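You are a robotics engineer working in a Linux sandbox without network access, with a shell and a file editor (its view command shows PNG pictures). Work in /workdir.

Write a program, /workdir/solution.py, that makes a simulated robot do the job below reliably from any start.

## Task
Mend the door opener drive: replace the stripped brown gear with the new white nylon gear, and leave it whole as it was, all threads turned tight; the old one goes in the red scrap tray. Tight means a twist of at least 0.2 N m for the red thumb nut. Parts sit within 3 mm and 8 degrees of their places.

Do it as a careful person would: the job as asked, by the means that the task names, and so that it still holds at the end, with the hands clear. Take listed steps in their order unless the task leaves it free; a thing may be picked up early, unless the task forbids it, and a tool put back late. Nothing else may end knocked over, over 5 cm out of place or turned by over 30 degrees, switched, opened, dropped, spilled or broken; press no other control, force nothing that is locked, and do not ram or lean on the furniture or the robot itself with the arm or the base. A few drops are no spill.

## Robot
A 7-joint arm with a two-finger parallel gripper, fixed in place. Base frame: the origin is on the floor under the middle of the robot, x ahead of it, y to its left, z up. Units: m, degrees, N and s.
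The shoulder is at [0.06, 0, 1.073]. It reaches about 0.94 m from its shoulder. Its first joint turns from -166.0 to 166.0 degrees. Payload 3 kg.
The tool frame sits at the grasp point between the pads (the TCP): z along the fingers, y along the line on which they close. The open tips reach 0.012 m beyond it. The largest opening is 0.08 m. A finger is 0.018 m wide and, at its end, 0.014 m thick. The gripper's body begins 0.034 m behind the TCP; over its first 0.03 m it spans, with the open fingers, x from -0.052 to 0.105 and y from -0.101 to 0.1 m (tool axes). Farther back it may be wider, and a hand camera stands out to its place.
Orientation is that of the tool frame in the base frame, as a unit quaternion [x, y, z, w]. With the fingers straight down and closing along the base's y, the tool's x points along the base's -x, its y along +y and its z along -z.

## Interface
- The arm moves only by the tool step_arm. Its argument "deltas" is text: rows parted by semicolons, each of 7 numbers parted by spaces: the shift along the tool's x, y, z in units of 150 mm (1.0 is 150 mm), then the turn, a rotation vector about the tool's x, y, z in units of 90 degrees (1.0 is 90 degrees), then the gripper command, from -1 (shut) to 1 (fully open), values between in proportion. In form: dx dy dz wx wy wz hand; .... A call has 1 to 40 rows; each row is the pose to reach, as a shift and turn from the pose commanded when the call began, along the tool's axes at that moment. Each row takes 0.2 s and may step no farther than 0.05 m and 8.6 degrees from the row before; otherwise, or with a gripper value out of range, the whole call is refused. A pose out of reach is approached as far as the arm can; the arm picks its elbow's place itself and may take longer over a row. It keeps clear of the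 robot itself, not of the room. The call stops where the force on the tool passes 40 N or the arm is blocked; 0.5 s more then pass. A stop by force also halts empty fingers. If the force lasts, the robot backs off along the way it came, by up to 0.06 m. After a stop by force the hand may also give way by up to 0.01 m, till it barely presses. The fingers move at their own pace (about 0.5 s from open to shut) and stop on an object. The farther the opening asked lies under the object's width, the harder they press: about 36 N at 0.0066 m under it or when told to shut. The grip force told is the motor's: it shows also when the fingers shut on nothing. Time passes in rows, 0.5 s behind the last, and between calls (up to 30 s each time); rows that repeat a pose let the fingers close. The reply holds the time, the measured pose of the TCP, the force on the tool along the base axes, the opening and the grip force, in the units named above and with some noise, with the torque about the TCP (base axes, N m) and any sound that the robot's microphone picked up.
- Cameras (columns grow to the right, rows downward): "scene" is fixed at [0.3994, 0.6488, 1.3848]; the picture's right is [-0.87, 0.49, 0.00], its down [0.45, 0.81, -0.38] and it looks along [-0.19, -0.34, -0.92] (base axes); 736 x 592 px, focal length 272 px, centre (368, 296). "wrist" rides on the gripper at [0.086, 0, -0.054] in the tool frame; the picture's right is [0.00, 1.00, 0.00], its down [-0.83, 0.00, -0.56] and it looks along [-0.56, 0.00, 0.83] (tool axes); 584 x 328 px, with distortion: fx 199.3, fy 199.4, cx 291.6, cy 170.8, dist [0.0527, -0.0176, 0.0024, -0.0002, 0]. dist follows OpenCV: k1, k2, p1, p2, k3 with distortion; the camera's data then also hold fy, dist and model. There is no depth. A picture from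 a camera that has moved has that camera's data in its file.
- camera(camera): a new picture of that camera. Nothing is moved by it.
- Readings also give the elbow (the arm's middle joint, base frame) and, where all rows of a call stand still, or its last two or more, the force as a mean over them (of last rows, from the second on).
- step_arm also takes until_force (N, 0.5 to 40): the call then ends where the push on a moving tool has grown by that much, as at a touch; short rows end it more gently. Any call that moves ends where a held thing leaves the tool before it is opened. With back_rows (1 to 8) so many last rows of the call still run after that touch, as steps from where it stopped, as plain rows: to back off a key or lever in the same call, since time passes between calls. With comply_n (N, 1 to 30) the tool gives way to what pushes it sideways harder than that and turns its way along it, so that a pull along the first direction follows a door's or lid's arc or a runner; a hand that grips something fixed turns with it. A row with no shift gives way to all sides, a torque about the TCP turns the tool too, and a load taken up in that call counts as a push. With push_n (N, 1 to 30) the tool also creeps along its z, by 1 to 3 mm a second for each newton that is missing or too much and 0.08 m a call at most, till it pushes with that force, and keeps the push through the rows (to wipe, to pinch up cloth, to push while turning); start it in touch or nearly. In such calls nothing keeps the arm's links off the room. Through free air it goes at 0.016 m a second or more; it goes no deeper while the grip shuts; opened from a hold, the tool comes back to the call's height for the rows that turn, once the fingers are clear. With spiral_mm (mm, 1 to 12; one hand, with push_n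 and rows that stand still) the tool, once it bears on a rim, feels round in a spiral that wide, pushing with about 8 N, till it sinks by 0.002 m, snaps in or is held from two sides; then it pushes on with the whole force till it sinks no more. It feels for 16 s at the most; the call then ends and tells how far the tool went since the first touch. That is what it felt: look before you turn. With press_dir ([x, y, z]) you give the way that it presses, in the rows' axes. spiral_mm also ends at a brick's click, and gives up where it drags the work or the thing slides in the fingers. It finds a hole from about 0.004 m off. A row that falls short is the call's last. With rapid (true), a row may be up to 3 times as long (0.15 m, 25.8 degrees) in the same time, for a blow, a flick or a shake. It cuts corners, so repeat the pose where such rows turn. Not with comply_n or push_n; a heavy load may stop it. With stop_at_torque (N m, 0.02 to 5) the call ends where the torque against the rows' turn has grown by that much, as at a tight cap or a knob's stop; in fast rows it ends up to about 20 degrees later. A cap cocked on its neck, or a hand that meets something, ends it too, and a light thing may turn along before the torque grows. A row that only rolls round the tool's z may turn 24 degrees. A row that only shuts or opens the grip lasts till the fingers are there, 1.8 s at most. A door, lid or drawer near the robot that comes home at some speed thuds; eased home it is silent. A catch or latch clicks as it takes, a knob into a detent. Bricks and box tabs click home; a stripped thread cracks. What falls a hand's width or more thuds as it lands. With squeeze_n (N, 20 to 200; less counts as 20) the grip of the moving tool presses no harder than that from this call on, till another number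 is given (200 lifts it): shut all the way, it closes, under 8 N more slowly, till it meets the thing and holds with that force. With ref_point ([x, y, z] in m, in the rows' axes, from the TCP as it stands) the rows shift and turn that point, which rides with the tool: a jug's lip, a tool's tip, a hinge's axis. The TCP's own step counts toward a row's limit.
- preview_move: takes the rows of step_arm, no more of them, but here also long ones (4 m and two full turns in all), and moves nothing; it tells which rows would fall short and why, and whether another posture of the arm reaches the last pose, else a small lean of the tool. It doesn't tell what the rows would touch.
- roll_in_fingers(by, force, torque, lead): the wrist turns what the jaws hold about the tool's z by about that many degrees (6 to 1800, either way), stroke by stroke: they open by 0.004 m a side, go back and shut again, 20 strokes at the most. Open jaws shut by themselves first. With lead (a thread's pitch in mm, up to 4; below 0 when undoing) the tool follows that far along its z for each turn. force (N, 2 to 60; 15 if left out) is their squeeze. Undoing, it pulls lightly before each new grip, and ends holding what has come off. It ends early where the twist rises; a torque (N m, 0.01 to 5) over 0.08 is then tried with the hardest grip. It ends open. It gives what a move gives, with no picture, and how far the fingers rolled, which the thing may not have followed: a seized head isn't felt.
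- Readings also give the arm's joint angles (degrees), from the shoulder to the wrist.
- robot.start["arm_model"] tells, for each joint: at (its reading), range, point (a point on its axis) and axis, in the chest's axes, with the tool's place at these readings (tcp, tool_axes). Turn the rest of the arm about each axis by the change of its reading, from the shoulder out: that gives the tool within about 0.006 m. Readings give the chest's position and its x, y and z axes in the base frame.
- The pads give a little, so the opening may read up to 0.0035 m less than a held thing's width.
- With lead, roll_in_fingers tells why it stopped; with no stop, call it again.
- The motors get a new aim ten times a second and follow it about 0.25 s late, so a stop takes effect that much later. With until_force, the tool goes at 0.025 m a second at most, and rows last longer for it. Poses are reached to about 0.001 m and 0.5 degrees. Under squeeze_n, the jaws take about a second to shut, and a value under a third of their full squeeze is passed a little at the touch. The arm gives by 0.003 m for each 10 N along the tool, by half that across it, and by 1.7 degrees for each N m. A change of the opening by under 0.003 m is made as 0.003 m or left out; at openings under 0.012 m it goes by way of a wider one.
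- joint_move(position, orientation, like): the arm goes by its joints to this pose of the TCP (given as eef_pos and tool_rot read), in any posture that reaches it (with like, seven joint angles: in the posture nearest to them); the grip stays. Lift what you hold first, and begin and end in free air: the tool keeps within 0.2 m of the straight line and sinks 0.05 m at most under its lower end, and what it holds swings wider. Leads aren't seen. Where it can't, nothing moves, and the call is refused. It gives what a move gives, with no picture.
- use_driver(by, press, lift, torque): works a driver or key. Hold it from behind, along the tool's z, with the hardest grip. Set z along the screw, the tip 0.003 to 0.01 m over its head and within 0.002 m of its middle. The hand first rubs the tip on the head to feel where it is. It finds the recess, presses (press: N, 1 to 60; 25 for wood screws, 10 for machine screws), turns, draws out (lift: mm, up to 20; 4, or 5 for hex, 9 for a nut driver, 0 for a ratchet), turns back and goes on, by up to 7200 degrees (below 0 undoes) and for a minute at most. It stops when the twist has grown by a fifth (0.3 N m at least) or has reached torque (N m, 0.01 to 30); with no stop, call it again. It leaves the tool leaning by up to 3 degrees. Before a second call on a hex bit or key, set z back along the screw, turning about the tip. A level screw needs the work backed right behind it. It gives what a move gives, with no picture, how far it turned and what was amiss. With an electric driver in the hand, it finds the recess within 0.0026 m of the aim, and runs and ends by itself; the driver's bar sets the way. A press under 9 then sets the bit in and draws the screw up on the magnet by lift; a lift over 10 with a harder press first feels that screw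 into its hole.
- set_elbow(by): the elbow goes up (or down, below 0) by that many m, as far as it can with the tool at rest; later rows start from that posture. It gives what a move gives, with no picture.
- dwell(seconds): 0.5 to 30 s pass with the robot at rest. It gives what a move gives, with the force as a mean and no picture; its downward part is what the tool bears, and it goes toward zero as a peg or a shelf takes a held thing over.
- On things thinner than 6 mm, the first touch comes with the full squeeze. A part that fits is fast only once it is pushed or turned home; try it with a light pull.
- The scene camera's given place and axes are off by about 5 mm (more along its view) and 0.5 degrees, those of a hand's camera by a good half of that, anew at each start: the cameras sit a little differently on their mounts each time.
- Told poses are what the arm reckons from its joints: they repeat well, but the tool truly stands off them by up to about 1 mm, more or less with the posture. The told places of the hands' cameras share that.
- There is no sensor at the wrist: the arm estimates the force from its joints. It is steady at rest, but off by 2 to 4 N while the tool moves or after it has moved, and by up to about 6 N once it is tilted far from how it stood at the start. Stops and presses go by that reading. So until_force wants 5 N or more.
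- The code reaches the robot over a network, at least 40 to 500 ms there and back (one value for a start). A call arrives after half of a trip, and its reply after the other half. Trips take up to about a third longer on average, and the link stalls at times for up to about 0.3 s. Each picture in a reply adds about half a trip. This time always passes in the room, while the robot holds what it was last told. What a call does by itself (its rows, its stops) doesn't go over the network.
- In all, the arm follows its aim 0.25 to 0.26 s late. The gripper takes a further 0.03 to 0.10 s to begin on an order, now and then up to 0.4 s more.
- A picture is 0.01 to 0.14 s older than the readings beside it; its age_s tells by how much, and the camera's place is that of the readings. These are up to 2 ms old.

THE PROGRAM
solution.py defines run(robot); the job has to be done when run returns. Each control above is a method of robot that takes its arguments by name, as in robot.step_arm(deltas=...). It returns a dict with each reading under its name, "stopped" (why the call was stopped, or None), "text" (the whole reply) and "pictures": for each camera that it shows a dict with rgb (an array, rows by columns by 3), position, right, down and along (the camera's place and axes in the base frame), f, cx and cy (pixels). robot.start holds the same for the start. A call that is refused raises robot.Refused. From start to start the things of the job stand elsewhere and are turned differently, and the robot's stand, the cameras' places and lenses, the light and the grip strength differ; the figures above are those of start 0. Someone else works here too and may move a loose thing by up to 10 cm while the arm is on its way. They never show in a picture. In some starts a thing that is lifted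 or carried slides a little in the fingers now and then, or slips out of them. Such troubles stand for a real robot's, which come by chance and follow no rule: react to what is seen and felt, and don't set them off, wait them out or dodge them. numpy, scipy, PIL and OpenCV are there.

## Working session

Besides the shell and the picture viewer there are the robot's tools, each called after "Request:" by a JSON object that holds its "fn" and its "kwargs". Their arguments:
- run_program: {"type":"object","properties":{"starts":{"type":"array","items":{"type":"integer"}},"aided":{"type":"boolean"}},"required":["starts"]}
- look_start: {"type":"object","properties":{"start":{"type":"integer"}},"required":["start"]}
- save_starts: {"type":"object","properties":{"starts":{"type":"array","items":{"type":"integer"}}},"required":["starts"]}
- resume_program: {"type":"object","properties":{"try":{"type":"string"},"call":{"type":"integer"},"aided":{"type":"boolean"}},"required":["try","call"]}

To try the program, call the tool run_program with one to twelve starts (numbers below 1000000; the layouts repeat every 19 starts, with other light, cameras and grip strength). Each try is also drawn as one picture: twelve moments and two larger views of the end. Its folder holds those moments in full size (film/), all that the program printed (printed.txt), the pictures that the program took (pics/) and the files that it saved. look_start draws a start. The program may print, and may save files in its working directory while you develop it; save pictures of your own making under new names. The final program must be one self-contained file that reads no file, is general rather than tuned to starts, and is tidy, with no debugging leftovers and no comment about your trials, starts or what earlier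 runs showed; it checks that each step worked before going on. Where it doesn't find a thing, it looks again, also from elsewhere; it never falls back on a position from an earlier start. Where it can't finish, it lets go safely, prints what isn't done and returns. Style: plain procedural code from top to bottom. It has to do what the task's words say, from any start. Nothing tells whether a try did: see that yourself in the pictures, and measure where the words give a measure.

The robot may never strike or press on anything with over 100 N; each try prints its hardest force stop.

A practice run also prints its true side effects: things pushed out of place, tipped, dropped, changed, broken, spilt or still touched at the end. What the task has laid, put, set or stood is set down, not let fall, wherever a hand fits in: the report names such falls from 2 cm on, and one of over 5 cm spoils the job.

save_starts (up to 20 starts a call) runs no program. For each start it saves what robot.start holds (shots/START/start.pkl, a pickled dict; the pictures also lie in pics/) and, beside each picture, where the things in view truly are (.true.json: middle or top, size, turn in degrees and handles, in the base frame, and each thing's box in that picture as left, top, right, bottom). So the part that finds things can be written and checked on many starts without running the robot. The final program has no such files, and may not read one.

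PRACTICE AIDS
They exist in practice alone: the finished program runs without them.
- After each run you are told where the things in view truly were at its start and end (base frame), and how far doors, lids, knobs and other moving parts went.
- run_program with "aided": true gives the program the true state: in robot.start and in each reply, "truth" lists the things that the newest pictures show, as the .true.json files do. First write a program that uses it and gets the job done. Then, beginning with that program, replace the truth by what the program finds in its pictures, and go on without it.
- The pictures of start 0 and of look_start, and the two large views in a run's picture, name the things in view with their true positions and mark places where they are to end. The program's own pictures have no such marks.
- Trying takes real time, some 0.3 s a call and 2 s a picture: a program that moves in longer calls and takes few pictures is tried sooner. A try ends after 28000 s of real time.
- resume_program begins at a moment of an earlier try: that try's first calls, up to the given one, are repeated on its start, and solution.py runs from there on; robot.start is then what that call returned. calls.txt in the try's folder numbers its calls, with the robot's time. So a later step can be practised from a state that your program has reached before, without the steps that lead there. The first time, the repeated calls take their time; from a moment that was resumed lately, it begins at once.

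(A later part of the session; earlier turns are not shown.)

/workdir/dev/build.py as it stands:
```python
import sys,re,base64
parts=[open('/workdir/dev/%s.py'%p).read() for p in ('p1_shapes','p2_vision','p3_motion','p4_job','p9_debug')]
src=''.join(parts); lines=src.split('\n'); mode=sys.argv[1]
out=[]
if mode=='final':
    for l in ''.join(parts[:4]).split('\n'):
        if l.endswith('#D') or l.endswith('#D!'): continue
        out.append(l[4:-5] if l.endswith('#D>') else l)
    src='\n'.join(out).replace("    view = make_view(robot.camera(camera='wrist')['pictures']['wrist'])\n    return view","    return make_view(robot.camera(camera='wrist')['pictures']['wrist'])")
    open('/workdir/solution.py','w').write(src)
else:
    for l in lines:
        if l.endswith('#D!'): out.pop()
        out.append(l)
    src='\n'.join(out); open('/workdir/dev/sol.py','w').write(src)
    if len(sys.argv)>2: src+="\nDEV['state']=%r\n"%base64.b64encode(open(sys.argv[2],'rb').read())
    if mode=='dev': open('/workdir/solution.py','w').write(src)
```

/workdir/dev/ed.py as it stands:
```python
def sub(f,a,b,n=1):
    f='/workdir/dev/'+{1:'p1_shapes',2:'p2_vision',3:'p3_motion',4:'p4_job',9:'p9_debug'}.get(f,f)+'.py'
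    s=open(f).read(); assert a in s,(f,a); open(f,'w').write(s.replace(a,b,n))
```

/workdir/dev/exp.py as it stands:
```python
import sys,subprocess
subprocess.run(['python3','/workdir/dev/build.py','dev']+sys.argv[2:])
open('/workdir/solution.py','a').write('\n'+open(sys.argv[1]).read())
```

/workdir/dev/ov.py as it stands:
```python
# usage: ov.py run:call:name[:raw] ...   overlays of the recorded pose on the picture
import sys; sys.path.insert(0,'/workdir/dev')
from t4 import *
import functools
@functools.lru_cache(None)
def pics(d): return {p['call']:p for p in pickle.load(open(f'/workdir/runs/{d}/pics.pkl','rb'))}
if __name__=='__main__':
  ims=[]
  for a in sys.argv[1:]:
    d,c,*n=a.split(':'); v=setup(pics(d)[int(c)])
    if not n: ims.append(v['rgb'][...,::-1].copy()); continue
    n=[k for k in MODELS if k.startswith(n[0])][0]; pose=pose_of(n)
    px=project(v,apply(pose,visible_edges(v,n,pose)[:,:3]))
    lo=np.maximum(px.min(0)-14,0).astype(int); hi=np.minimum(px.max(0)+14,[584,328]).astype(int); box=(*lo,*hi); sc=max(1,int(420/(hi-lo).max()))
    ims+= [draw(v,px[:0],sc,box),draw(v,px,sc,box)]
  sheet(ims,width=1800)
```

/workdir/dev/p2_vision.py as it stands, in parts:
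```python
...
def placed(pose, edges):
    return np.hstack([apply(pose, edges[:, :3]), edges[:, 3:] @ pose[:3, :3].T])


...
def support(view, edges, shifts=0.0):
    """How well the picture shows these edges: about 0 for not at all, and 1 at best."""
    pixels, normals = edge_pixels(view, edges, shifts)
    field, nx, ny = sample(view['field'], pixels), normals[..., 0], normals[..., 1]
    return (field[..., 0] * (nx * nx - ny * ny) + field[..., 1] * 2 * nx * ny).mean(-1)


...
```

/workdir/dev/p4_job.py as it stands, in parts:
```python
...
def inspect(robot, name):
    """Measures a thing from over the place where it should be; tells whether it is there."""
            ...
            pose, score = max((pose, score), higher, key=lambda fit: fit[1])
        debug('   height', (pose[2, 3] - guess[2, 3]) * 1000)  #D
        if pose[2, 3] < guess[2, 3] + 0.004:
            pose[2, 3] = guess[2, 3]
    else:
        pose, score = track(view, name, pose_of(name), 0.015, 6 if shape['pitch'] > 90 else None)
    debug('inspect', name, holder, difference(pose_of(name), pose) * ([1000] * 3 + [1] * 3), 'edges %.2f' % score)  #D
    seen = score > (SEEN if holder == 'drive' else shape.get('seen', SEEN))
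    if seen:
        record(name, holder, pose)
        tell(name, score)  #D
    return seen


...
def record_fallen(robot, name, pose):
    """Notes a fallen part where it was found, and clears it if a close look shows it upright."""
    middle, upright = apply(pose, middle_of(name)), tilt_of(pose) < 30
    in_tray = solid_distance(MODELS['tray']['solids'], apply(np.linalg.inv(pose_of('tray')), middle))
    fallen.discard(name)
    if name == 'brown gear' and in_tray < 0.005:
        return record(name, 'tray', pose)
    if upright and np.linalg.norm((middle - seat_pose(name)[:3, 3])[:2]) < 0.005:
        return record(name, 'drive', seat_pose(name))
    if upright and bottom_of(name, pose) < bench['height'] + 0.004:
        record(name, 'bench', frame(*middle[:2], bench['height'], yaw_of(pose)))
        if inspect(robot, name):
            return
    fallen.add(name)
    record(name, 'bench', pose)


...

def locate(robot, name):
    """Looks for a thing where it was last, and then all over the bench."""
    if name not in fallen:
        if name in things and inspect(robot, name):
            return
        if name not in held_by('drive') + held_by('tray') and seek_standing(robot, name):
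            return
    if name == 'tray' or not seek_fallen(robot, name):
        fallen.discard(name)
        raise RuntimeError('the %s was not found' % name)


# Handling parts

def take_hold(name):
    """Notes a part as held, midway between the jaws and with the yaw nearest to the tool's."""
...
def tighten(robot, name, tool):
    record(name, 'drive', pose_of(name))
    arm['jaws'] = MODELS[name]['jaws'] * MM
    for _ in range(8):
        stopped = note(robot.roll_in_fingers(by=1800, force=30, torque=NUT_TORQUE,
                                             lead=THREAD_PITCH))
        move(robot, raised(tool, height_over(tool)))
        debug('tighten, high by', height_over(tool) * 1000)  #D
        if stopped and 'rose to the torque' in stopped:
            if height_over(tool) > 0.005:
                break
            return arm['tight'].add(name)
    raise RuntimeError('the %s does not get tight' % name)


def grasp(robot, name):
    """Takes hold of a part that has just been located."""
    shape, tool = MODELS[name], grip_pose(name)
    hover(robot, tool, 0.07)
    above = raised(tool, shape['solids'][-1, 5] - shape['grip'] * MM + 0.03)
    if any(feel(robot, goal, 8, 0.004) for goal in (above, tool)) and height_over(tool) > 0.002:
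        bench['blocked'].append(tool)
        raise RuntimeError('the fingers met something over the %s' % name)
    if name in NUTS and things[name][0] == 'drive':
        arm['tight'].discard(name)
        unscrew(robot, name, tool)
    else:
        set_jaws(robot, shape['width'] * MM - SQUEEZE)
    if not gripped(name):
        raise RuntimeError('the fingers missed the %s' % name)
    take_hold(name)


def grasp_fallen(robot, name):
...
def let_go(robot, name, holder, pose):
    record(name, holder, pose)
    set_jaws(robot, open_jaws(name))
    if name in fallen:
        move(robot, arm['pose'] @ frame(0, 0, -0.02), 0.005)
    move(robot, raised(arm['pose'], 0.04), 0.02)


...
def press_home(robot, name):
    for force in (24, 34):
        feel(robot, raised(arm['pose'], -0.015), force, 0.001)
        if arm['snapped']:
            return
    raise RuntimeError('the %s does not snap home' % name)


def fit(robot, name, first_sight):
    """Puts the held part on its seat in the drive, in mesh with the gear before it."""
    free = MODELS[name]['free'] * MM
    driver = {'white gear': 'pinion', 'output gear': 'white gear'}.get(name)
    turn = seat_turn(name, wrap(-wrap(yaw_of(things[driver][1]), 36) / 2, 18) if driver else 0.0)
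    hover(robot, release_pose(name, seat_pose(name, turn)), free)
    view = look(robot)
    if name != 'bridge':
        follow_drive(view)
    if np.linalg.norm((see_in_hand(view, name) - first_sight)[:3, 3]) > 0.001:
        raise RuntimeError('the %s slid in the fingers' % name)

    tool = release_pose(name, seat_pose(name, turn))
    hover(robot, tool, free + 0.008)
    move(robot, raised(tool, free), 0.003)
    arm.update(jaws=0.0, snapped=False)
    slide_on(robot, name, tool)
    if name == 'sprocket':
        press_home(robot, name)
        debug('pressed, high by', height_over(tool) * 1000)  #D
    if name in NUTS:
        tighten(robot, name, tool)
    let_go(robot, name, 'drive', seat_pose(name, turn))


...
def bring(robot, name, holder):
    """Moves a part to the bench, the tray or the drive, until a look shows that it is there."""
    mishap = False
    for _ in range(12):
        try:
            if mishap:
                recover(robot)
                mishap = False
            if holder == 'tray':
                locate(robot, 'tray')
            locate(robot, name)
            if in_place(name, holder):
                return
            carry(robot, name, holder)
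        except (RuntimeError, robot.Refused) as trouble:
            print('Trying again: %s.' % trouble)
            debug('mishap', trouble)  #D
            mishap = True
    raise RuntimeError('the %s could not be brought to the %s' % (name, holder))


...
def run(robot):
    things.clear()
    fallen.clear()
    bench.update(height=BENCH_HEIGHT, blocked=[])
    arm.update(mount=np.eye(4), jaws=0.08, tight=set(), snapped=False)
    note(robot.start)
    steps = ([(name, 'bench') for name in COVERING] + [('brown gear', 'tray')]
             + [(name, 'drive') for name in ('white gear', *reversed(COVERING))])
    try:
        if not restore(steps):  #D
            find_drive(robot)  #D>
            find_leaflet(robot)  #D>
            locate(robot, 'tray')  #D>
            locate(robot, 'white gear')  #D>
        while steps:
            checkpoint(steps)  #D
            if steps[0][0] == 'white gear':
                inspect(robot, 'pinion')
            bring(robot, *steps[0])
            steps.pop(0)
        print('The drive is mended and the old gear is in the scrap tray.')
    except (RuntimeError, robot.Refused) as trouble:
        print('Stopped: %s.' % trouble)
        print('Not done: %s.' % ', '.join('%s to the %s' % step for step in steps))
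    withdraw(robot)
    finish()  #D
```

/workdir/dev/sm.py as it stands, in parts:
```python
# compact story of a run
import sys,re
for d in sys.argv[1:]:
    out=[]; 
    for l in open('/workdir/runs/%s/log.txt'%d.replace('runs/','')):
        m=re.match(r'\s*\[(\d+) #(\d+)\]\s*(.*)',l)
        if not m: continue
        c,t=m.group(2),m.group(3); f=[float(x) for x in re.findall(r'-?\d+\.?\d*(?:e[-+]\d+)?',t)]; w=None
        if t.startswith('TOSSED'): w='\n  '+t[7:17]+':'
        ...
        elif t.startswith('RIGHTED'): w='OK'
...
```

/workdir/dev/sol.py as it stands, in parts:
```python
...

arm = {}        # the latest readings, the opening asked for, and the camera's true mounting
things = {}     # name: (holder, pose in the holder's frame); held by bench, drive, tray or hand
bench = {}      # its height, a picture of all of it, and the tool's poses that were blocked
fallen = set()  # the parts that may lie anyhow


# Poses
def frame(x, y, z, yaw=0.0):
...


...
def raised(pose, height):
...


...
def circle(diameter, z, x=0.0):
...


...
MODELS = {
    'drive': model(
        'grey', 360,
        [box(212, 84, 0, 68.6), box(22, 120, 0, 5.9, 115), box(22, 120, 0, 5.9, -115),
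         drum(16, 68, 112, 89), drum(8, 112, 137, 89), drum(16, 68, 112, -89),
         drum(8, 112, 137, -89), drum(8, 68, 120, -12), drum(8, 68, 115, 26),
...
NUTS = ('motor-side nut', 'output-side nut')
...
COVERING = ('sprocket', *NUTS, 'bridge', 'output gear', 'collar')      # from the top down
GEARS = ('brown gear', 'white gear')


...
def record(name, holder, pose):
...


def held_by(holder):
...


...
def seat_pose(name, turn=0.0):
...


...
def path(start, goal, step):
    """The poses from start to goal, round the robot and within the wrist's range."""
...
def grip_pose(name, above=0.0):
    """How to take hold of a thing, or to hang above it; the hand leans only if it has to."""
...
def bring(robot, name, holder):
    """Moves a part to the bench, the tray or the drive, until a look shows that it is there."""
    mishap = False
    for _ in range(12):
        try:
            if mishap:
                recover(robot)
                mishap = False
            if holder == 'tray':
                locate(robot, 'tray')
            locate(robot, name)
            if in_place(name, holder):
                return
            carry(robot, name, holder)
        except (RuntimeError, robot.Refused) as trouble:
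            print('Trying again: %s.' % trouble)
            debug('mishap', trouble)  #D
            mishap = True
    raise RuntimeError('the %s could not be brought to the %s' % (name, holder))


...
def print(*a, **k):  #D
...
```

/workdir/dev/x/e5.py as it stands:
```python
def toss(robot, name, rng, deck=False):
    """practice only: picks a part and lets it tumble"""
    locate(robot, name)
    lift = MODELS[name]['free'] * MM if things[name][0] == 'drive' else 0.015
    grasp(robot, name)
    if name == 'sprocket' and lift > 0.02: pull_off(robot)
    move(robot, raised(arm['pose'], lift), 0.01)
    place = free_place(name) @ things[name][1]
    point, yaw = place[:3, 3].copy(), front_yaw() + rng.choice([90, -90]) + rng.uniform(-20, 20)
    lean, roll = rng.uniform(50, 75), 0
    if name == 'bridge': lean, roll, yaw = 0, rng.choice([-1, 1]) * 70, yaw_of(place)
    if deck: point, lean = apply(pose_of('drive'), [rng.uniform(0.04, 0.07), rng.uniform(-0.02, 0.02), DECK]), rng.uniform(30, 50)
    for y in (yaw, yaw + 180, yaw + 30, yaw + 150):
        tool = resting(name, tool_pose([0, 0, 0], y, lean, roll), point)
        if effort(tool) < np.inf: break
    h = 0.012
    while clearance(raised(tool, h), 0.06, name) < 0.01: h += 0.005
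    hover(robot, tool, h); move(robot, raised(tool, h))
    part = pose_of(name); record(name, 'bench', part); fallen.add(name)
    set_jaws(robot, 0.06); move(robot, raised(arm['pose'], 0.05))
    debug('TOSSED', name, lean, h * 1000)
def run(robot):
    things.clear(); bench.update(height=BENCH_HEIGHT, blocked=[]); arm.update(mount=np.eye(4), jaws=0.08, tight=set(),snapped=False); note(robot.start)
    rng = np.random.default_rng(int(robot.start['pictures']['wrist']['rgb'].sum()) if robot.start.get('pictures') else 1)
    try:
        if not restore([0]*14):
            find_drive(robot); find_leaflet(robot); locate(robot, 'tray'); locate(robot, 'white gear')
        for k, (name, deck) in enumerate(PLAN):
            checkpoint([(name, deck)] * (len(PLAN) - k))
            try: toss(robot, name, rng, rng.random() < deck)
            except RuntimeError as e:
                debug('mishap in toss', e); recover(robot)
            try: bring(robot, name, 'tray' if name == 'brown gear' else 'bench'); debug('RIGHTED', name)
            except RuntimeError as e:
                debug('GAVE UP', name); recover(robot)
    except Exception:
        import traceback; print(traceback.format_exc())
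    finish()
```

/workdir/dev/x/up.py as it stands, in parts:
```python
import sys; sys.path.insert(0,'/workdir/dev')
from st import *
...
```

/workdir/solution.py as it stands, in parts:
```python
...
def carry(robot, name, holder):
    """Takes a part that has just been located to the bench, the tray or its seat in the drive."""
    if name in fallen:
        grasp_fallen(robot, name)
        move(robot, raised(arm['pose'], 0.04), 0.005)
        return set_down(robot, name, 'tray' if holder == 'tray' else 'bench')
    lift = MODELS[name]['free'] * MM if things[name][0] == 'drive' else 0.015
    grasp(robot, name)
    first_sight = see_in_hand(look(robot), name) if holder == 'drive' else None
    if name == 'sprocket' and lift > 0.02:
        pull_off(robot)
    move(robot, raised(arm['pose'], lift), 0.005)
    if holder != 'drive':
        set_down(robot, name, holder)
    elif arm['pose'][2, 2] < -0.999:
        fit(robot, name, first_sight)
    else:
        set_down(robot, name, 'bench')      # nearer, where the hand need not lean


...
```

```bash
cd /workdir; python3 - <<'E'
import sys; sys.path.insert(0,'/workdir/dev')
from ed import sub
s=open('/workdir/dev/p4_job.py').read()
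a=s.index('def locate(robot'); b=s.index('# Handling parts')
s=s[:a]+'''def locate(robot, name):
    """Looks for a thing where it was last, and then everywhere, in the likeliest way first."""
    if name in fallen:
        searches = [seek_fallen, seek_standing]
    elif name in held_by('drive') + held_by('tray'):
        searches = [inspect, seek_fallen, seek_standing]
    elif name in things:
        searches = [inspect, seek_standing] + [seek_fallen] * (name != 'tray')
    else:
        searches = [seek_standing]
    if not any(search(robot, name) for search in searches):
        raise RuntimeError('the %s was not found' % name)


'''+s[b:]
s=s.replace("arm['tight']","fastened").replace("tight=set(), ","")
open('/workdir/dev/p4_job.py','w').write(s)
sub(4,"""    if seen:
        record(name, holder, pose)
""","""    if seen:
        record(name, holder, pose)
        fallen.discard(name)
""")
sub(1,"fallen = set()  # the parts that may lie anyhow\n","fallen = set()      # the parts that may lie anyhow\nfastened = set()    # the parts that have been screwed tight or pressed home\n")
sub(1,"arm = {}        #","arm = {}            #");sub(1,"things = {}     #","things = {}         #");sub(1,"bench = {}      #","bench = {}          #")
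sub(4,"    fallen.clear()\n","    fallen.clear()\n    fastened.clear()\n")
sub(4,"""        if arm['snapped']:
            return
""","""        if arm['snapped']:
            return fastened.add(name)
""")
sub(4,"""    if name in NUTS and things[name][0] == 'drive':
        fastened.discard(name)
""","""    fastened.discard(name)
    if name in NUTS and things[name][0] == 'drive':
""")
sub(4,"(name not in NUTS or name in fastened)","(name in fastened or 'rest' not in MODELS[name])")
sub(4,"""        return record(name, 'drive', seat_pose(name))
    if upright and bottom""","""        record(name, 'drive', raised(seat_pose(name), max((pose - seat_pose(name))[2, 3], 0)))
        inspect(robot, name)
        return
    if upright and bottom""")
sub(4,"""        return record(name, 'tray', pose)
""","""        record(name, 'tray', pose)
        return
""")
sub(4,'''    if name in fallen:
        grasp_fallen(robot, name)''','''    try:
        grip_pose(name)
    except RuntimeError:
        fallen.add(name)        # hemmed in, so any grip has to do to get it out
    if name in fallen:
        grasp_fallen(robot, name)''')
sub(4,"""                mishap = False
""","""                if holder == 'drive' and name in BENEATH:
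                    inspect(robot, BENEATH[name])
                mishap = False
""")
sub(4,"""    driver = {'white gear': 'pinion', 'output gear': 'white gear'}.get(name)
""","""    driver = BENEATH[name] if 'gear' in name else None
""")
sub(1,"GEARS = ('brown gear', 'white gear')\n","BENEATH = {'white gear': 'pinion', 'output gear': 'white gear', 'bridge': 'output gear'}\n")
sub(4,"""    steps = ([(name, 'bench') for name in COVERING] + [('brown gear', 'tray')]
             + [(name, 'drive') for name in ('white gear', *reversed(COVERING))])
""","""    steps = [(name, 'bench') for name in COVERING] + [('brown gear', 'tray')]
    steps += [(name, 'drive') for name in ('white gear', *reversed(COVERING))]
""")
sub(4,"""        print('The drive is mended""","""        bring(robot, 'brown gear', 'tray')      # in case someone has moved it meanwhile
        print('The drive is mended""")
E
grep -n "GEARS" dev/p[1-4]*.py; python3 dev/build.py lib; python3 dev/fake.py 1 19;  python3 dev/x/up.py sprock white nut | tr '|' '\n' | awk '{print $(NF-2),$(NF-1),$NF, (NF>4?$1:"")}' | tr '\n' '|' | sed 's/0\././g'
```

```text
The drive is mended and the old gear is in the scrap tray.
1 t 386 calls 218 cpu 8 brown tw20 lean10 str0.631 clr12|
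The drive is mended and the old gear is in the scrap tray.
19 t 425 calls 232 cpu 9 white tw3 lean29 str0.705 clr66| brown tw-5 lean10 str0.669 clr10| white tw192 lean41 str0.708 clr7|
t1 o.79 e.51,.48 sprocket|t0 o.82 e.49,.44 |t0 o.71 e.54,.53 |t0 o.81 e.54,.53 |t1 o.74 e.53,.48 |t124 o.73 e.14,.12 |t78 o.00 e.17,.10 |t125 o.75 e.10,.08 |t0 o.00 e.00,.00 |t122 o.64 e.15,.14 |t96 o.05 e.00,.00 |t105 o.05 e.00,.00 |t0 o.84 e.45,.42 |t180 o.88 e.25,.24 |t67 o.37 e.09,.08 |t180 o.90 e.24,.24 |t180 o.72 e.23,.21 |t180 o.85 e.26,.24 |t180 o.83 e.24,.23 |t180 o.85 e.24,.24 |t180 o.86 e.22,.21 |t180 o.86 e.26,.26 |t112 o.16 e.16,.13 |t180 o.86 e.27,.23 |t180 o.84 e.25,.23 |t0 o.72 e.46,.45 |t180 o.85 e.28,.26 |t180 o.80 e.23,.21 |t180 o.78 e.24,.22 |t180 o.77 e.23,.21 |t180 o.79 e.25,.23 |t180 o.79 e.24,.24 |t180 o.89 e.26,.24 |t180 o.83 e.20,.20 |t124 o.80 e.17,.11 |awk: cmd. line:1: (FILENAME=- FNR=36) fatal: attempt to access field -2
```

```bash
cd /workdir; python3 dev/x/up.py white nut | sed 's/[0-9]*:[0-9]* //g; s/0\././g'
```

```text
motor-side nut t90 o.86 e.28,.28| t0 o.86 e.84,.82| t6 o.75 e.17,.00| t0 o.93 e.85,.84| t90 o.86 e.37,.34| t90 o.92 e.36,.30| t0 o.92 e.77,.76| t179 o.72 e.69,.52| t90 o.92 e.28,.25| t0 o.95 e.84,.81| t180 o.84 e.51,.48| t90 o.92 e.30,.30| t0 o.94 e.82,.80|
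output-side nut t6 o.78 e.32,.01| t0 o.95 e.83,.83| t90 o.89 e.74,.74| t90 o.91 e.33,.32| t0 o.93 e.82,.80| t90 o.82 e.37,.35| t0 o.95 e.80,.79| t180 o.82 e.67,.52| t90 o.91 e.39,.39| t0 o.94 e.81,.81| t179 o.76 e.60,.47| t90 o.92 e.50,.35| t0 o.94 e.79,.78|
white gear t180 o.91 e.07,.06| t180 o.91 e.12,.09| t180 o.89 e.09,.08| t180 o.92 e.10,.10| t180 o.92 e.10,.08| t180 o.92 e.11,.10| t1 o.90 e.25,.03| t90 o.92 e.06,.03| t0 o.93 e.64,.63|
```

```bash
cd /workdir; python3 - <<'E'
import sys; sys.path.insert(0,'/workdir/dev')
from ed import sub
sub(2,"""        if name == 'collar':        # its outline is much the same from all sides
            trust += sum(support(view, placed(pose, MODELS[name]['edges'])) for view in views
                         if (view['camera'] - pose)[:3, 3] @ pose[:3, 2] > 0.02) / 2
""","""        if 'underside' in shape:        # its outline is much the same from all sides
            for view in views:
                side = 'edges' if (view['camera'] - pose)[:3, 3] @ pose[:3, 2] > 0 else 'underside'
                trust += support(view, placed(pose, shape[side])) / 3
""")
sub(2,"centre, tilts = frame(*points[votes.argmax()]), MODELS[name]['tilts']","centre, shape = frame(*points[votes.argmax()]), MODELS[name]")
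sub(2,"np.array(tilts)).min()","np.array(shape['tilts'])).min()")
sub(2,"for tilt in tilts for","for tilt in shape['tilts'] for")
sub(1,"seen=0.55, tilts=(0, 51, 90, 180))","seen=0.6, tilts=(0, 51, 90, 180),\n                 underside=np.array(circle(27.5, 6) + circle(18, 0) + circle(8, 0)))")
sub(1,"        tilts=(0, 90))","        tilts=(0, 90), underside=np.array(circle(18, 0) + circle(8.8, 0) + circle(18, 10.2)))")
sub(1,"        tilts=(0, 124, 180))","        seen=0.33, tilts=(0, 124, 180))")
E
python3 dev/build.py lib; python3 dev/x/up.py collar nut | sed 's/[0-9]*:[0-9]* //g; s/0\././g';  python3 dev/st.py 025_start12:141:1478:165 025_start3:228:316 025_start1:73 -r
```

```text
motor-side nut t90 o.87 e.29,.28| t0 o.86 e.84,.82| t0 o.74 e.08,.00| t1 o.93 e.85,.84| t90 o.85 e.37,.34| t91 o.92 e.36,.31| t1 o.92 e.77,.76| t177 o.71 e.67,.52| t90 o.91 e.28,.26| t0 o.95 e.84,.81| t180 o.83 e.51,.48| t90 o.92 e.31,.30| t0 o.94 e.82,.80|
output-side nut t0 o.78 e.31,.00| t0 o.95 e.83,.83| t1 o.88 e.74,.74| t90 o.91 e.33,.31| t2 o.93 e.82,.80| t90 o.81 e.37,.35| t1 o.96 e.80,.79| t180 o.83 e.67,.50| t90 o.91 e.41,.39| t1 o.95 e.81,.81| t180 o.75 e.60,.45| t90 o.91 e.41,.35| t0 o.94 e.79,.78|
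collar t5 o.77 e.83,.69| t43 o.28 e.00,.00| t1 o.77 e.73,.47| t1 o.86 e.74,.70| t21 o.86 e.73,.65| t19 o.93 e.72,.69| t20 o.93 e.73,.69| t3 o.89 e.89,.88| t0 o.80 e.86,.85| t1 o.80 e.87,.85| t1 o.91 e.86,.82|
025_start12 141 output-side nut tilt 1 bottom 0.0 overlap 0.88 cpu 4.0
025_start12 165 output-side nut tilt 90 bottom 0.0 overlap 0.91 cpu 3.8
025_start12 1478 white gear tilt 1 bottom 0.0 overlap 0.90 cpu 2.2
025_start3 228 motor-side nut tilt 177 bottom 0.0 overlap 0.71 cpu 3.7
025_start3 316 output-side nut tilt 180 bottom 0.0 overlap 0.83 cpu 3.7
025_start1 73 motor-side nut tilt 90 bottom 0.0 overlap 0.87 cpu 3.6
```

View /workdir/pics/m.png

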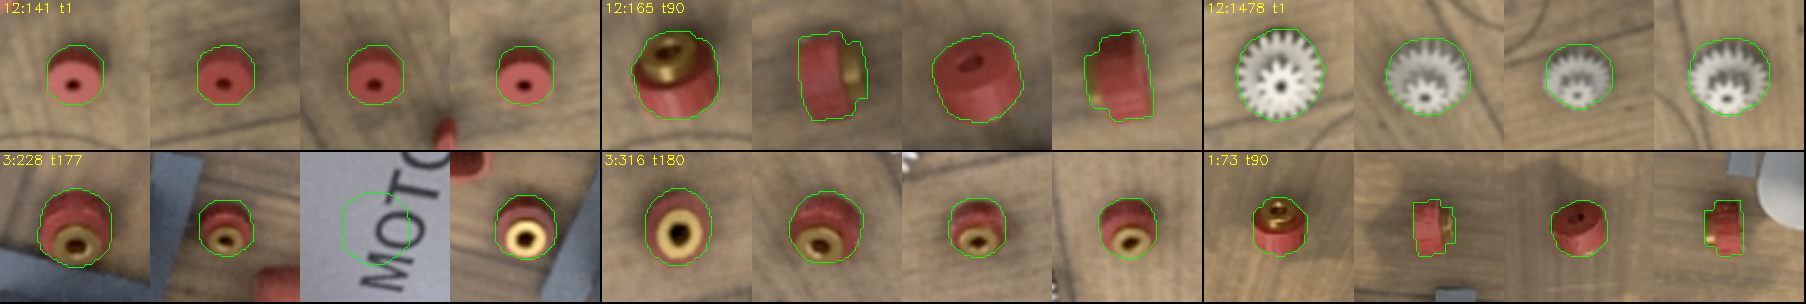

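```bash
cd /workdir; python3 - <<'E'
s=open('dev/x/e5.py').read()
s=s[:s.index('def run(')].replace("    locate(robot, name)\n","").replace("lift), 0.01)","lift), 0.005)").replace("rng.choice([-1, 1]) * 70","rng.choice([-1, 1]) * 45").replace("rng.uniform(50, 75)","rng.uniform(45, 62)")
s+='''
real_carry, tossed, RNG = carry, set(), []
def carry(robot, name, holder):
    if not RNG: RNG.append(np.random.default_rng(int(robot.start['pictures']['wrist']['rgb'].sum())))
    rng = RNG[0]; first = (name, holder) not in tossed; tossed.add((name, holder))
    if first and name not in fallen and rng.random() < (0.7 if name in ('sprocket', 'white gear', 'collar') else 0.3):
        return toss(robot, name, rng, rng.random() < 0.2 and name != 'bridge')
    real_carry(robot, name, holder)
'''
open('dev/x/e7.py','w').write(s)
E
python3 dev/exp.py dev/x/e7.py; sed -i 's/for _ in range(12):/for _ in range(9):/' solution.py; sed -i "s/print('Trying again: %s.' % trouble)/pass/" solution.py
```

```text
(no output)
```

Request:
{"fn": "run_program", "kwargs": {"starts": [1,2,3,5,7,10,11,14], "aided": true}}

```text
start 1: the program ran to its end; ended at 644 s after 397 calls; force stops 0; side effects: none; picture: runs/027_start1/film.png
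truly, at the start (base frame, m): white nylon gear middle [0.787, 0.256, 0.754], turned -5.0 degrees; output gear middle [0.599, 0.374, 0.854], turned -44.0 degrees; gear bridge middle [0.58, 0.392, 0.858], turned -44.0 degrees; red thumb nut middle [0.515, 0.453, 0.873], turned -44.0 degrees; red thumb nut middle [0.644, 0.33, 0.873], turned -44.0 degrees; drive sprocket middle [0.599, 0.374, 0.879], turned -44.0 degrees; stripped brown gear middle [0.571, 0.4, 0.826], turned -44.0 degrees; scrap tray top [0.444, 0.55, 0.744], turned -45.0 degrees
truly, at the end (base frame, m): white nylon gear middle [0.787, 0.256, 0.754], turned -5.0 degrees; output gear middle [0.599, 0.374, 0.854], turned -43.0 degrees; gear bridge middle [0.58, 0.392, 0.858], turned -44.0 degrees; red thumb nut middle [0.515, 0.453, 0.873], turned -44.0 degrees; red thumb nut middle [0.644, 0.33, 0.873], turned -44.0 degrees; drive sprocket middle [0.618, 0.366, 0.882], turned 58.0 degrees; stripped brown gear middle [0.571, 0.4, 0.826], turned -44.0 degrees; scrap tray top [0.444, 0.55, 0.744], turned -45.0 degrees; motor pinion middle [0.544, 0.426, 0.819], turned to 0.0 degrees (shut 0.0, open 360.0); door opener drive middle [0.58, 0.392, 0.809], turned -44.0 degrees; red scrap tray middle [0.444, 0.55, 0.755], turned -45.0 degrees
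truly, parts that move: motor pinion turns from 0 (shut) to 360 (open) degrees: 0 at the start, 0 to 0 on the way, 0 at the end
Stopped: the sprocket could not be brought to the bench.
Not done: sprocket to the bench, motor-side nut to the bench, output-side nut to the bench, bridge to the bench, output gear to the bench, collar to the bench, brown gear to the tray, white gear to the drive, collar to the drive, output gear to the drive, bridge to the drive, output-side nut to the drive, motor-side nut to the drive, sprocket to the drive.

start 2: the program ran to its end; ended at 1017 s after 349 calls; force stops 0; side effects: none; picture: runs/027_start2/film.png
truly, at the start (base frame, m): white nylon gear middle [0.61, 0.45, 0.754], turned -168.0 degrees; output gear middle [0.438, 0.538, 0.854], turned -38.0 degrees; gear bridge middle [0.417, 0.554, 0.858], turned -38.0 degrees; red thumb nut middle [0.347, 0.608, 0.873], turned -38.0 degrees; red thumb nut middle [0.488, 0.499, 0.873], turned -38.0 degrees; drive sprocket middle [0.438, 0.538, 0.879], turned -38.0 degrees; stripped brown gear middle [0.408, 0.561, 0.826], turned -38.0 degrees; scrap tray top [0.19, 0.629, 0.744], turned -35.0 degrees; motor pinion middle [0.378, 0.584, 0.819], turned to 0.0 degrees (shut 0.0, open 360.0); door opener drive middle [0.417, 0.554, 0.809], turned -38.0 degrees; red scrap tray middle [0.19, 0.629, 0.755], turned -35.0 degrees
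truly, at the end (base frame, m): white nylon gear middle [0.61, 0.45, 0.754], turned -168.0 degrees; output gear middle [0.438, 0.537, 0.854], turned -38.0 degrees; gear bridge middle [0.417, 0.554, 0.858], turned -38.0 degrees; red thumb nut middle [0.283, 0.704, 0.749], turned -179.0 degrees; red thumb nut middle [0.523, 0.373, 0.749], turned 30.0 degrees; drive sprocket middle [0.488, 0.312, 0.749], turned 98.0 degrees; stripped brown gear middle [0.408, 0.561, 0.826], turned -38.0 degrees; scrap tray top [0.19, 0.629, 0.744], turned -35.0 degrees; motor pinion middle [0.378, 0.584, 0.819], turned to 0.0 degrees (shut 0.0, open 360.0); door opener drive middle [0.417, 0.554, 0.809], turned -38.0 degrees
truly, parts that move: motor pinion turns from 0 (shut) to 360 (open) degrees: 0 at the start, 0 to 0 on the way, 0 at the end
Stopped: the output-side nut could not be brought to the bench.
Not done: output-side nut to the bench, bridge to the bench, output gear to the bench, collar to the bench, brown gear to the tray, white gear to the drive, collar to the drive, output gear to the drive, bridge to the drive, output-side nut to the drive, motor-side nut to the drive, sprocket to the drive.

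start 3: the program ran to its end; ended at 730 s after 227 calls; force stops 0; side effects: none; picture: runs/027_start3/film.png
truly, at the start (base frame, m): white nylon gear middle [0.762, 0.305, 0.754], turned -123.0 degrees; output gear middle [0.601, 0.535, 0.854], turned -38.0 degrees; gear bridge middle [0.581, 0.551, 0.858], turned -38.0 degrees; red thumb nut middle [0.511, 0.606, 0.873], turned -38.0 degrees; red thumb nut middle [0.651, 0.496, 0.873], turned -38.0 degrees; drive sprocket middle [0.602, 0.534, 0.879], turned -38.0 degrees; stripped brown gear middle [0.572, 0.558, 0.826], turned -38.0 degrees; scrap tray top [0.404, 0.729, 0.744], turned -19.0 degrees
truly, at the end (base frame, m): white nylon gear middle [0.762, 0.305, 0.754], turned -123.0 degrees; output gear middle [0.601, 0.533, 0.854], turned -11.0 degrees; gear bridge middle [0.507, 0.437, 0.754], turned 138.0 degrees; thrust collar middle [0.571, 0.557, 0.846], turned -87.0 degrees; red thumb nut middle [0.481, 0.528, 0.749], turned -157.0 degrees; red thumb nut middle [0.717, 0.415, 0.749], turned -106.0 degrees; drive sprocket middle [0.555, 0.434, 0.749], turned 7.0 degrees; stripped brown gear middle [0.571, 0.557, 0.826], turned -88.0 degrees; scrap tray top [0.404, 0.729, 0.744], turned -19.0 degrees; motor pinion middle [0.542, 0.581, 0.819], turned to 56.9 degrees (shut 0.0, open 360.0); door opener drive middle [0.581, 0.55, 0.809], turned -39.0 degrees
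truly, parts that move: motor pinion turns from 0 (shut) to 360 (open) degrees: 0 at the start, 0 to 56.9 on the way, 56.9 at the end
Stopped: the bridge could not be brought to the bench.
Not done: bridge to the bench, output gear to the bench, collar to the bench, brown gear to the tray, white gear to the drive, collar to the drive, output gear to the drive, bridge to the drive, output-side nut to the drive, motor-side nut to the drive, sprocket to the drive.

start 5: the program ran to its end; ended at 1415 s after 602 calls; force stops 0; side effects: none; picture: runs/027_start5/film.png
truly, at the start (base frame, m): white nylon gear middle [0.73, 0.398, 0.754], turned -47.0 degrees; output gear middle [0.546, 0.462, 0.854], turned -47.0 degrees; gear bridge middle [0.528, 0.481, 0.858], turned -47.0 degrees; red thumb nut middle [0.468, 0.546, 0.873], turned -47.0 degrees; red thumb nut middle [0.589, 0.415, 0.873], turned -47.0 degrees; drive sprocket middle [0.546, 0.461, 0.879], turned -47.0 degrees; stripped brown gear middle [0.52, 0.489, 0.826], turned -47.0 degrees; scrap tray top [0.396, 0.672, 0.744], turned -78.0 degrees
truly, at the end (base frame, m): 
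truly, parts that move: motor pinion turns from 0 (shut) to 360 (open) degrees: 0 at the start, 0 to 0 on the way, 0 at the end
Stopped: the output-side nut could not be brought to the drive.
Not done: output-side nut to the drive, motor-side nut to the drive, sprocket to the drive.

start 7: the program ran to its end; ended at 533 s after 274 calls; force stops 0; side effects: none; picture: runs/027_start7/film.png
truly, at the start (base frame, m): white nylon gear middle [0.603, -0.203, 0.754], turned -90.0 degrees; output gear middle [0.623, 0.07, 0.854], turned -76.0 degrees; gear bridge middle [0.617, 0.095, 0.858], turned -76.0 degrees; red thumb nut middle [0.595, 0.181, 0.873], turned -76.0 degrees; red thumb nut middle [0.639, 0.009, 0.873], turned -76.0 degrees; drive sprocket middle [0.623, 0.069, 0.879], turned -76.0 degrees; stripped brown gear middle [0.614, 0.107, 0.826], turned -76.0 degrees; scrap tray top [0.53, 0.399, 0.744], turned -43.0 degrees; red scrap tray middle [0.53, 0.399, 0.755], turned -43.0 degrees
truly, at the end (base frame, m): white nylon gear middle [0.603, -0.203, 0.754], turned -90.0 degrees; output gear middle [0.623, 0.069, 0.854], turned -76.0 degrees; gear bridge middle [0.617, 0.095, 0.858], turned -76.0 degrees; red thumb nut middle [0.595, 0.181, 0.873], turned -76.0 degrees; red thumb nut middle [0.639, 0.009, 0.873], turned -76.0 degrees; drive sprocket middle [0.433, 0.153, 0.754], turned 76.0 degrees; stripped brown gear middle [0.614, 0.107, 0.826], turned -76.0 degrees; scrap tray top [0.53, 0.399, 0.744], turned -43.0 degrees; motor pinion middle [0.605, 0.143, 0.819], turned to 0.0 degrees (shut 0.0, open 360.0); door opener drive middle [0.617, 0.095, 0.809], turned -76.0 degrees; red scrap tray middle [0.53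, 0.399, 0.755], turned -43.0 degrees
truly, parts that move: motor pinion turns from 0 (shut) to 360 (open) degrees: 0 at the start, 0 to 0 on the way, 0 at the end
Stopped: the sprocket could not be brought to the bench.
Not done: sprocket to the bench, motor-side nut to the bench, output-side nut to the bench, bridge to the bench, output gear to the bench, collar to the bench, brown gear to the tray, white gear to the drive, collar to the drive, output gear to the drive, bridge to the drive, output-side nut to the drive, motor-side nut to the drive, sprocket to the drive.

start 10: the program ran to its end; ended at 1998 s after 536 calls; force stops 0; side effects: none; picture: runs/027_start10/film.png
truly, at the start (base frame, m): white nylon gear middle [0.698, 0.317, 0.754], turned -163.0 degrees; output gear middle [0.595, 0.458, 0.854], turned -41.0 degrees; gear bridge middle [0.576, 0.475, 0.858], turned -41.0 degrees; red thumb nut middle [0.509, 0.534, 0.873], turned -41.0 degrees; red thumb nut middle [0.643, 0.417, 0.873], turned -41.0 degrees; drive sprocket middle [0.595, 0.458, 0.879], turned -41.0 degrees; stripped brown gear middle [0.567, 0.483, 0.826], turned -41.0 degrees; scrap tray top [0.322, 0.613, 0.744], turned -54.0 degrees; motor pinion middle [0.538, 0.508, 0.819], turned to 0.0 degrees (shut 0.0, open 360.0); door opener drive middle [0.576, 0.475, 0.809], turned -41.0 degrees
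truly, at the end (base frame, m): white nylon gear middle [0.566, 0.483, 0.826], turned -113.0 degrees; output gear middle [0.594, 0.458, 0.854], turned -42.0 degrees; gear bridge middle [0.575, 0.475, 0.858], turned -41.0 degrees; red thumb nut middle [0.508, 0.534, 0.873], turned -156.0 degrees; red thumb nut middle [0.642, 0.416, 0.873], turned -122.0 degrees; drive sprocket middle [0.594, 0.458, 0.879], turned 89.0 degrees; stripped brown gear middle [0.323, 0.614, 0.758], turned -62.0 degrees; scrap tray top [0.322, 0.613, 0.744], turned -54.0 degrees; red scrap tray middle [0.322, 0.613, 0.755], turned -54.0 degrees; motor pinion middle [0.537, 0.508, 0.819], turned to 0.0 degrees (shut 0.0, open 360.0)
truly, parts that move: motor pinion turns from 0 (shut) to 360 (open) degrees: 0 at the start, 0 to 0 on the way, 0 at the end
The drive is mended and the old gear is in the scrap tray.

start 11: the program ran to its end; ended at 2178 s after 744 calls; force stops 0; side effects: none; picture: runs/027_start11/film.png
truly, at the start (base frame, m): white nylon gear middle [0.641, 0.442, 0.754], turned 159.0 degrees; output gear middle [0.467, 0.539, 0.854], turned -39.0 degrees; gear bridge middle [0.447, 0.555, 0.858], turned -39.0 degrees; red thumb nut middle [0.377, 0.61, 0.873], turned -39.0 degrees; red thumb nut middle [0.516, 0.499, 0.873], turned -39.0 degrees; drive sprocket middle [0.467, 0.538, 0.879], turned -39.0 degrees; stripped brown gear middle [0.437, 0.562, 0.826], turned -39.0 degrees; scrap tray top [0.226, 0.689, 0.744], turned -28.0 degrees
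truly, at the end (base frame, m): white nylon gear middle [0.436, 0.562, 0.826], turned -147.0 degrees; output gear middle [0.466, 0.538, 0.854], turned 50.0 degrees; gear bridge middle [0.446, 0.554, 0.858], turned -39.0 degrees; red thumb nut middle [0.377, 0.61, 0.873], turned -139.0 degrees; red thumb nut middle [0.516, 0.499, 0.873], turned -47.0 degrees; drive sprocket middle [0.466, 0.538, 0.879], turned 123.0 degrees; stripped brown gear middle [0.231, 0.697, 0.758], turned -52.0 degrees; scrap tray top [0.226, 0.689, 0.744], turned -28.0 degrees; motor pinion middle [0.407, 0.585, 0.819], turned to 0.0 degrees (shut 0.0, open 360.0); door opener drive middle [0.446, 0.554, 0.809], turned -39.0 degrees; red scrap tray middle [0.226, 0.689, 0.755], turned -28.0 degrees
truly, parts that move: motor pinion turns from 0 (shut) to 360 (open) degrees: 0 at the start, 0 to 0 on the way, 0 at the end
The drive is mended and the old gear is in the scrap tray.

start 14: the program ran to its end; ended at 934 s after 477 calls; force stops 0; side effects: none; picture: runs/027_start14/film.png
truly, at the start (base frame, m): white nylon gear middle [0.562, 0.217, 0.754], turned -42.0 degrees; output gear middle [0.479, 0.431, 0.854], turned -45.0 degrees; gear bridge middle [0.46, 0.45, 0.858], turned -45.0 degrees; red thumb nut middle [0.398, 0.513, 0.873], turned -45.0 degrees; red thumb nut middle [0.523, 0.387, 0.873], turned -45.0 degrees; drive sprocket middle [0.479, 0.431, 0.879], turned -45.0 degrees; stripped brown gear middle [0.452, 0.458, 0.826], turned -45.0 degrees; scrap tray top [0.207, 0.552, 0.744], turned -36.0 degrees; motor pinion middle [0.425, 0.485, 0.819], turned to 0.0 degrees (shut 0.0, open 360.0); door opener drive middle [0.46, 0.45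, 0.809], turned -45.0 degrees; red scrap tray middle [0.207, 0.552, 0.755], turned -36.0 degrees
truly, at the end (base frame, m): white nylon gear middle [0.562, 0.217, 0.754], turned -42.0 degrees; output gear middle [0.479, 0.431, 0.854], turned -45.0 degrees; gear bridge middle [0.46, 0.45, 0.858], turned -45.0 degrees; red thumb nut middle [0.398, 0.513, 0.873], turned -45.0 degrees; red thumb nut middle [0.523, 0.387, 0.873], turned -45.0 degrees; drive sprocket middle [0.494, 0.406, 0.873], turned -124.0 degrees; stripped brown gear middle [0.452, 0.458, 0.826], turned -45.0 degrees; scrap tray top [0.207, 0.552, 0.744], turned -36.0 degrees; motor pinion middle [0.425, 0.485, 0.819], turned to 0.0 degrees (shut 0.0, open 360.0); door opener drive middle [0.46, 0.45, 0.809], turned -45.0 degrees; red scrap tray middle [0.207, 0.552, 0.755], turned -36.0 degrees
truly, parts that move: motor pinion turns from 0 (shut) to 360 (open) degrees: 0 at the start, 0 to 0 on the way, 0 at the end
Stopped: the sprocket could not be brought to the bench.
Not done: sprocket to the bench, motor-side nut to the bench, output-side nut to the bench, bridge to the bench, output gear to the bench, collar to the bench, brown gear to the tray, white gear to the drive, collar to the drive, output gear to the drive, bridge to the drive, output-side nut to the drive, motor-side nut to the drive, sprocket to the drive.
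```

```bash
cd /workdir; python3 dev/sm.py runs/027*
```

```text
runs/027_start1 
  sprocket 4: S37(t82,b43,0.52) !37 the hand cannot get at the  S51(t117,b12,0.36) S67(t114,b53,0.38) S76(t98,b49,0.36) !93 the sprocket was not found S104(t119,b70,0.36) s s !144 the sprocket was not found S155(t75,b45,0.38) S165(t123,b50,0.39) s !196 the sprocket was not found s s s !246 the sprocket was not found S257(t74,b44,0.36) s s !298 the sprocket was not found S309(t99,b47,0.40) s s !348 the sprocket was not found s s s !395 the sprocket was not found
runs/027_start10 !48 the arm did not reach its a !167 the fingers missed the whit 
  collar 36.: S217(t2,b70,0.70) G(l5) !220 the fingers met something o S233(t90,b67,0.73) G(l5) S261(t4,0.87) 
  output-sid: S348(t0,0.95) !371 the output-side nut does no 
  sprocket 5: S453(t180,0.81) G(l15) S480(t124,0.82) G(l30) S506(t0,0.85)
runs/027_start11 
  motor-side: S62(t1,b124,0.62) G(l0) S90(t0,0.94) 
  output-sid: S127(t1,b124,0.79) G(l0) S152(t0,0.94) 
  collar 50.: S218(t2,0.87) 
  output gea: S318(t0,0.85) !343 the fingers met something o 
  output-sid: S399(t45,0.85) G(l10) S425(t0,0.95) 
  sprocket 5: S498(t124,0.72) G(l5) s S535(t180,0.77) G(l30) S559(t122,0.73) G(l10) s s S605(t124,0.86) G(l20) s s S660(t124,0.83) G(l30) S686(t124,0.86) G(l30) S715(t1,0.82)
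runs/027_start14 
  sprocket 3: S39(t104,b59,0.37) S51(t129,b51,0.48) s S75(t92,0.47) S85(t132,b55,0.39) s !108 the sprocket was not found S118(t142,b53,0.36) s s S148(t88,b5,0.47) !159 the sprocket was not found s s s S199(t89,0.47) !214 the sprocket was not found S224(t85,b52,0.43) s s S254(t89,0.47) !265 the sprocket was not found S275(t121,b58,0.41) s s S306(t89,0.44) !321 the sprocket was not found S331(t133,b55,0.36) s s S361(t91,0.46) !373 the sprocket was not found S383(t90,b49,0.44) s s S413(t91,b7,0.47) !424 the sprocket was not found S434(t137,b54,0.37) s s S464(t90,0.48) !475 the sprocket was not found
runs/027_start2 
  sprocket 5: S39(t180,0.84) G(l30) S62(t124,0.84) G(l25) S87(t1,0.84) 
  output-sid: S146(t179,0.78) G(l30) S171(t180,0.89) G(l30) S197(t180,0.87) G(l30) S223(t180,0.88) G(l30) S250(t180,0.88) G(l30) S277(t180,0.88) G(l30) S304(t180,0.88) G(l30) S331(t180,0.87) G(l30)
runs/027_start3 !25 the sprocket slipped ! the sprocket slipped 
  bridge 0 6: S155(t145,0.91) !155 the hand cannot get at the  S165(t33,0.92) !165 the hand cannot get at the  S175(t32,0.92) !175 the hand cannot get at the  S185(t148,0.92) !185 the hand cannot get at the  S195(t33,0.91) !195 the hand cannot get at the  S205(t31,0.92) !205 the hand cannot get at the  S215(t33,0.91) !215 the hand cannot get at the  S225(t32,0.93) !225 the hand cannot get at the 
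runs/027_start5 
  sprocket 6: S37(t0,0.86) 
  bridge 0 3: S111(t1,0.81) 
  white gear: S200(t180,0.94) G(l30) !203 the fingers met something o S221(t180,0.94) G(l30) S245(t128,0.93) G(l30) S272(t0,0.91) 
  collar 49.: S317(t0,0.94) 
  output-sid: S421(t180,0.88) G(l30) S445(t180,0.92) G(l30) S469(t180,0.92) G(l30) S492(t180,0.92) G(l30) S515(t180,0.91) G(l30) S540(t180,0.91) G(l30) S562(t180,0.92) G(l30) S587(t180,0.92) G(l30)
runs/027_start7 
  sprocket 5: S42(t123,0.76) G(l50) S65(t180,0.82) G(l30) S90(t124,0.86) G(l30) s s S133(t124,0.76) G(l0) s S166(t122,0.77) G(l0) s S197(t123,0.76) G(l0) s S228(t123,0.78) G(l0) s S260(t122,0.75) G(l0)
```

```bash
cd /workdir && ls dev dev/x runs | head -150 && wc -l dev/p*.py
```

```text
dev:
build.py
bundle.py
cal.pkl
cal2.pkl
collect.py
crop.py
d.py
dims.py
ed.py
exp.py
fake.py
fing.py
lg.py
lib0.py
mis.py
mont.py
old
one.py
ov.py
p1_shapes.py
p2_vision.py
p3_motion.py
p4_job.py
p9_debug.py
parts.py
parts2.py
show.py
sm.py
sol.py
st.py
t1.py
t2.py
t3.py
t4.py
t5.py
v.py
x

dev/x:
col.py
e2.py
e3.py
e4.py
e5.py
e6.py
e7.py
ev.py
gr.py
sp.py
up.py

runs:
002_start0
003_start0
004_start0
005_start0
006_start0
007_start0
008_start0
009_start0
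010_start0
011_start1
011_start10
011_start11
011_start12
011_start2
011_start3
011_start4
011_start5
011_start6
011_start7
011_start8
011_start9
012_start13
012_start14
012_start15
012_start16
012_start17
012_start18
012_start19
013_start1
013_start2
014_start2
015_start1
016_start1
017_start1
017_start13
017_start3
017_start4
018_start16
018_start19
018_start4
018_start5
018_start6
018_start7
018_start8
018_start9
019_start16
020_start29
020_start30
020_start31
020_start32
020_start35
020_start36
020_start37
020_start38
021_start16
021_start30
021_start32
021_start35
022_start30
023_start30
024_start30
025_start1
025_start10
025_start12
025_start14
025_start2
025_start3
025_start5
025_start7
026_start32
027_start1
027_start10
027_start11
027_start14
027_start2
027_start3
027_start5
027_start7
  346 dev/p1_shapes.py
  342 dev/p2_vision.py
  301 dev/p3_motion.py
  482 dev/p4_job.py
   53 dev/p9_debug.py
   44 dev/parts.py
   30 dev/parts2.py
 1598 total
```

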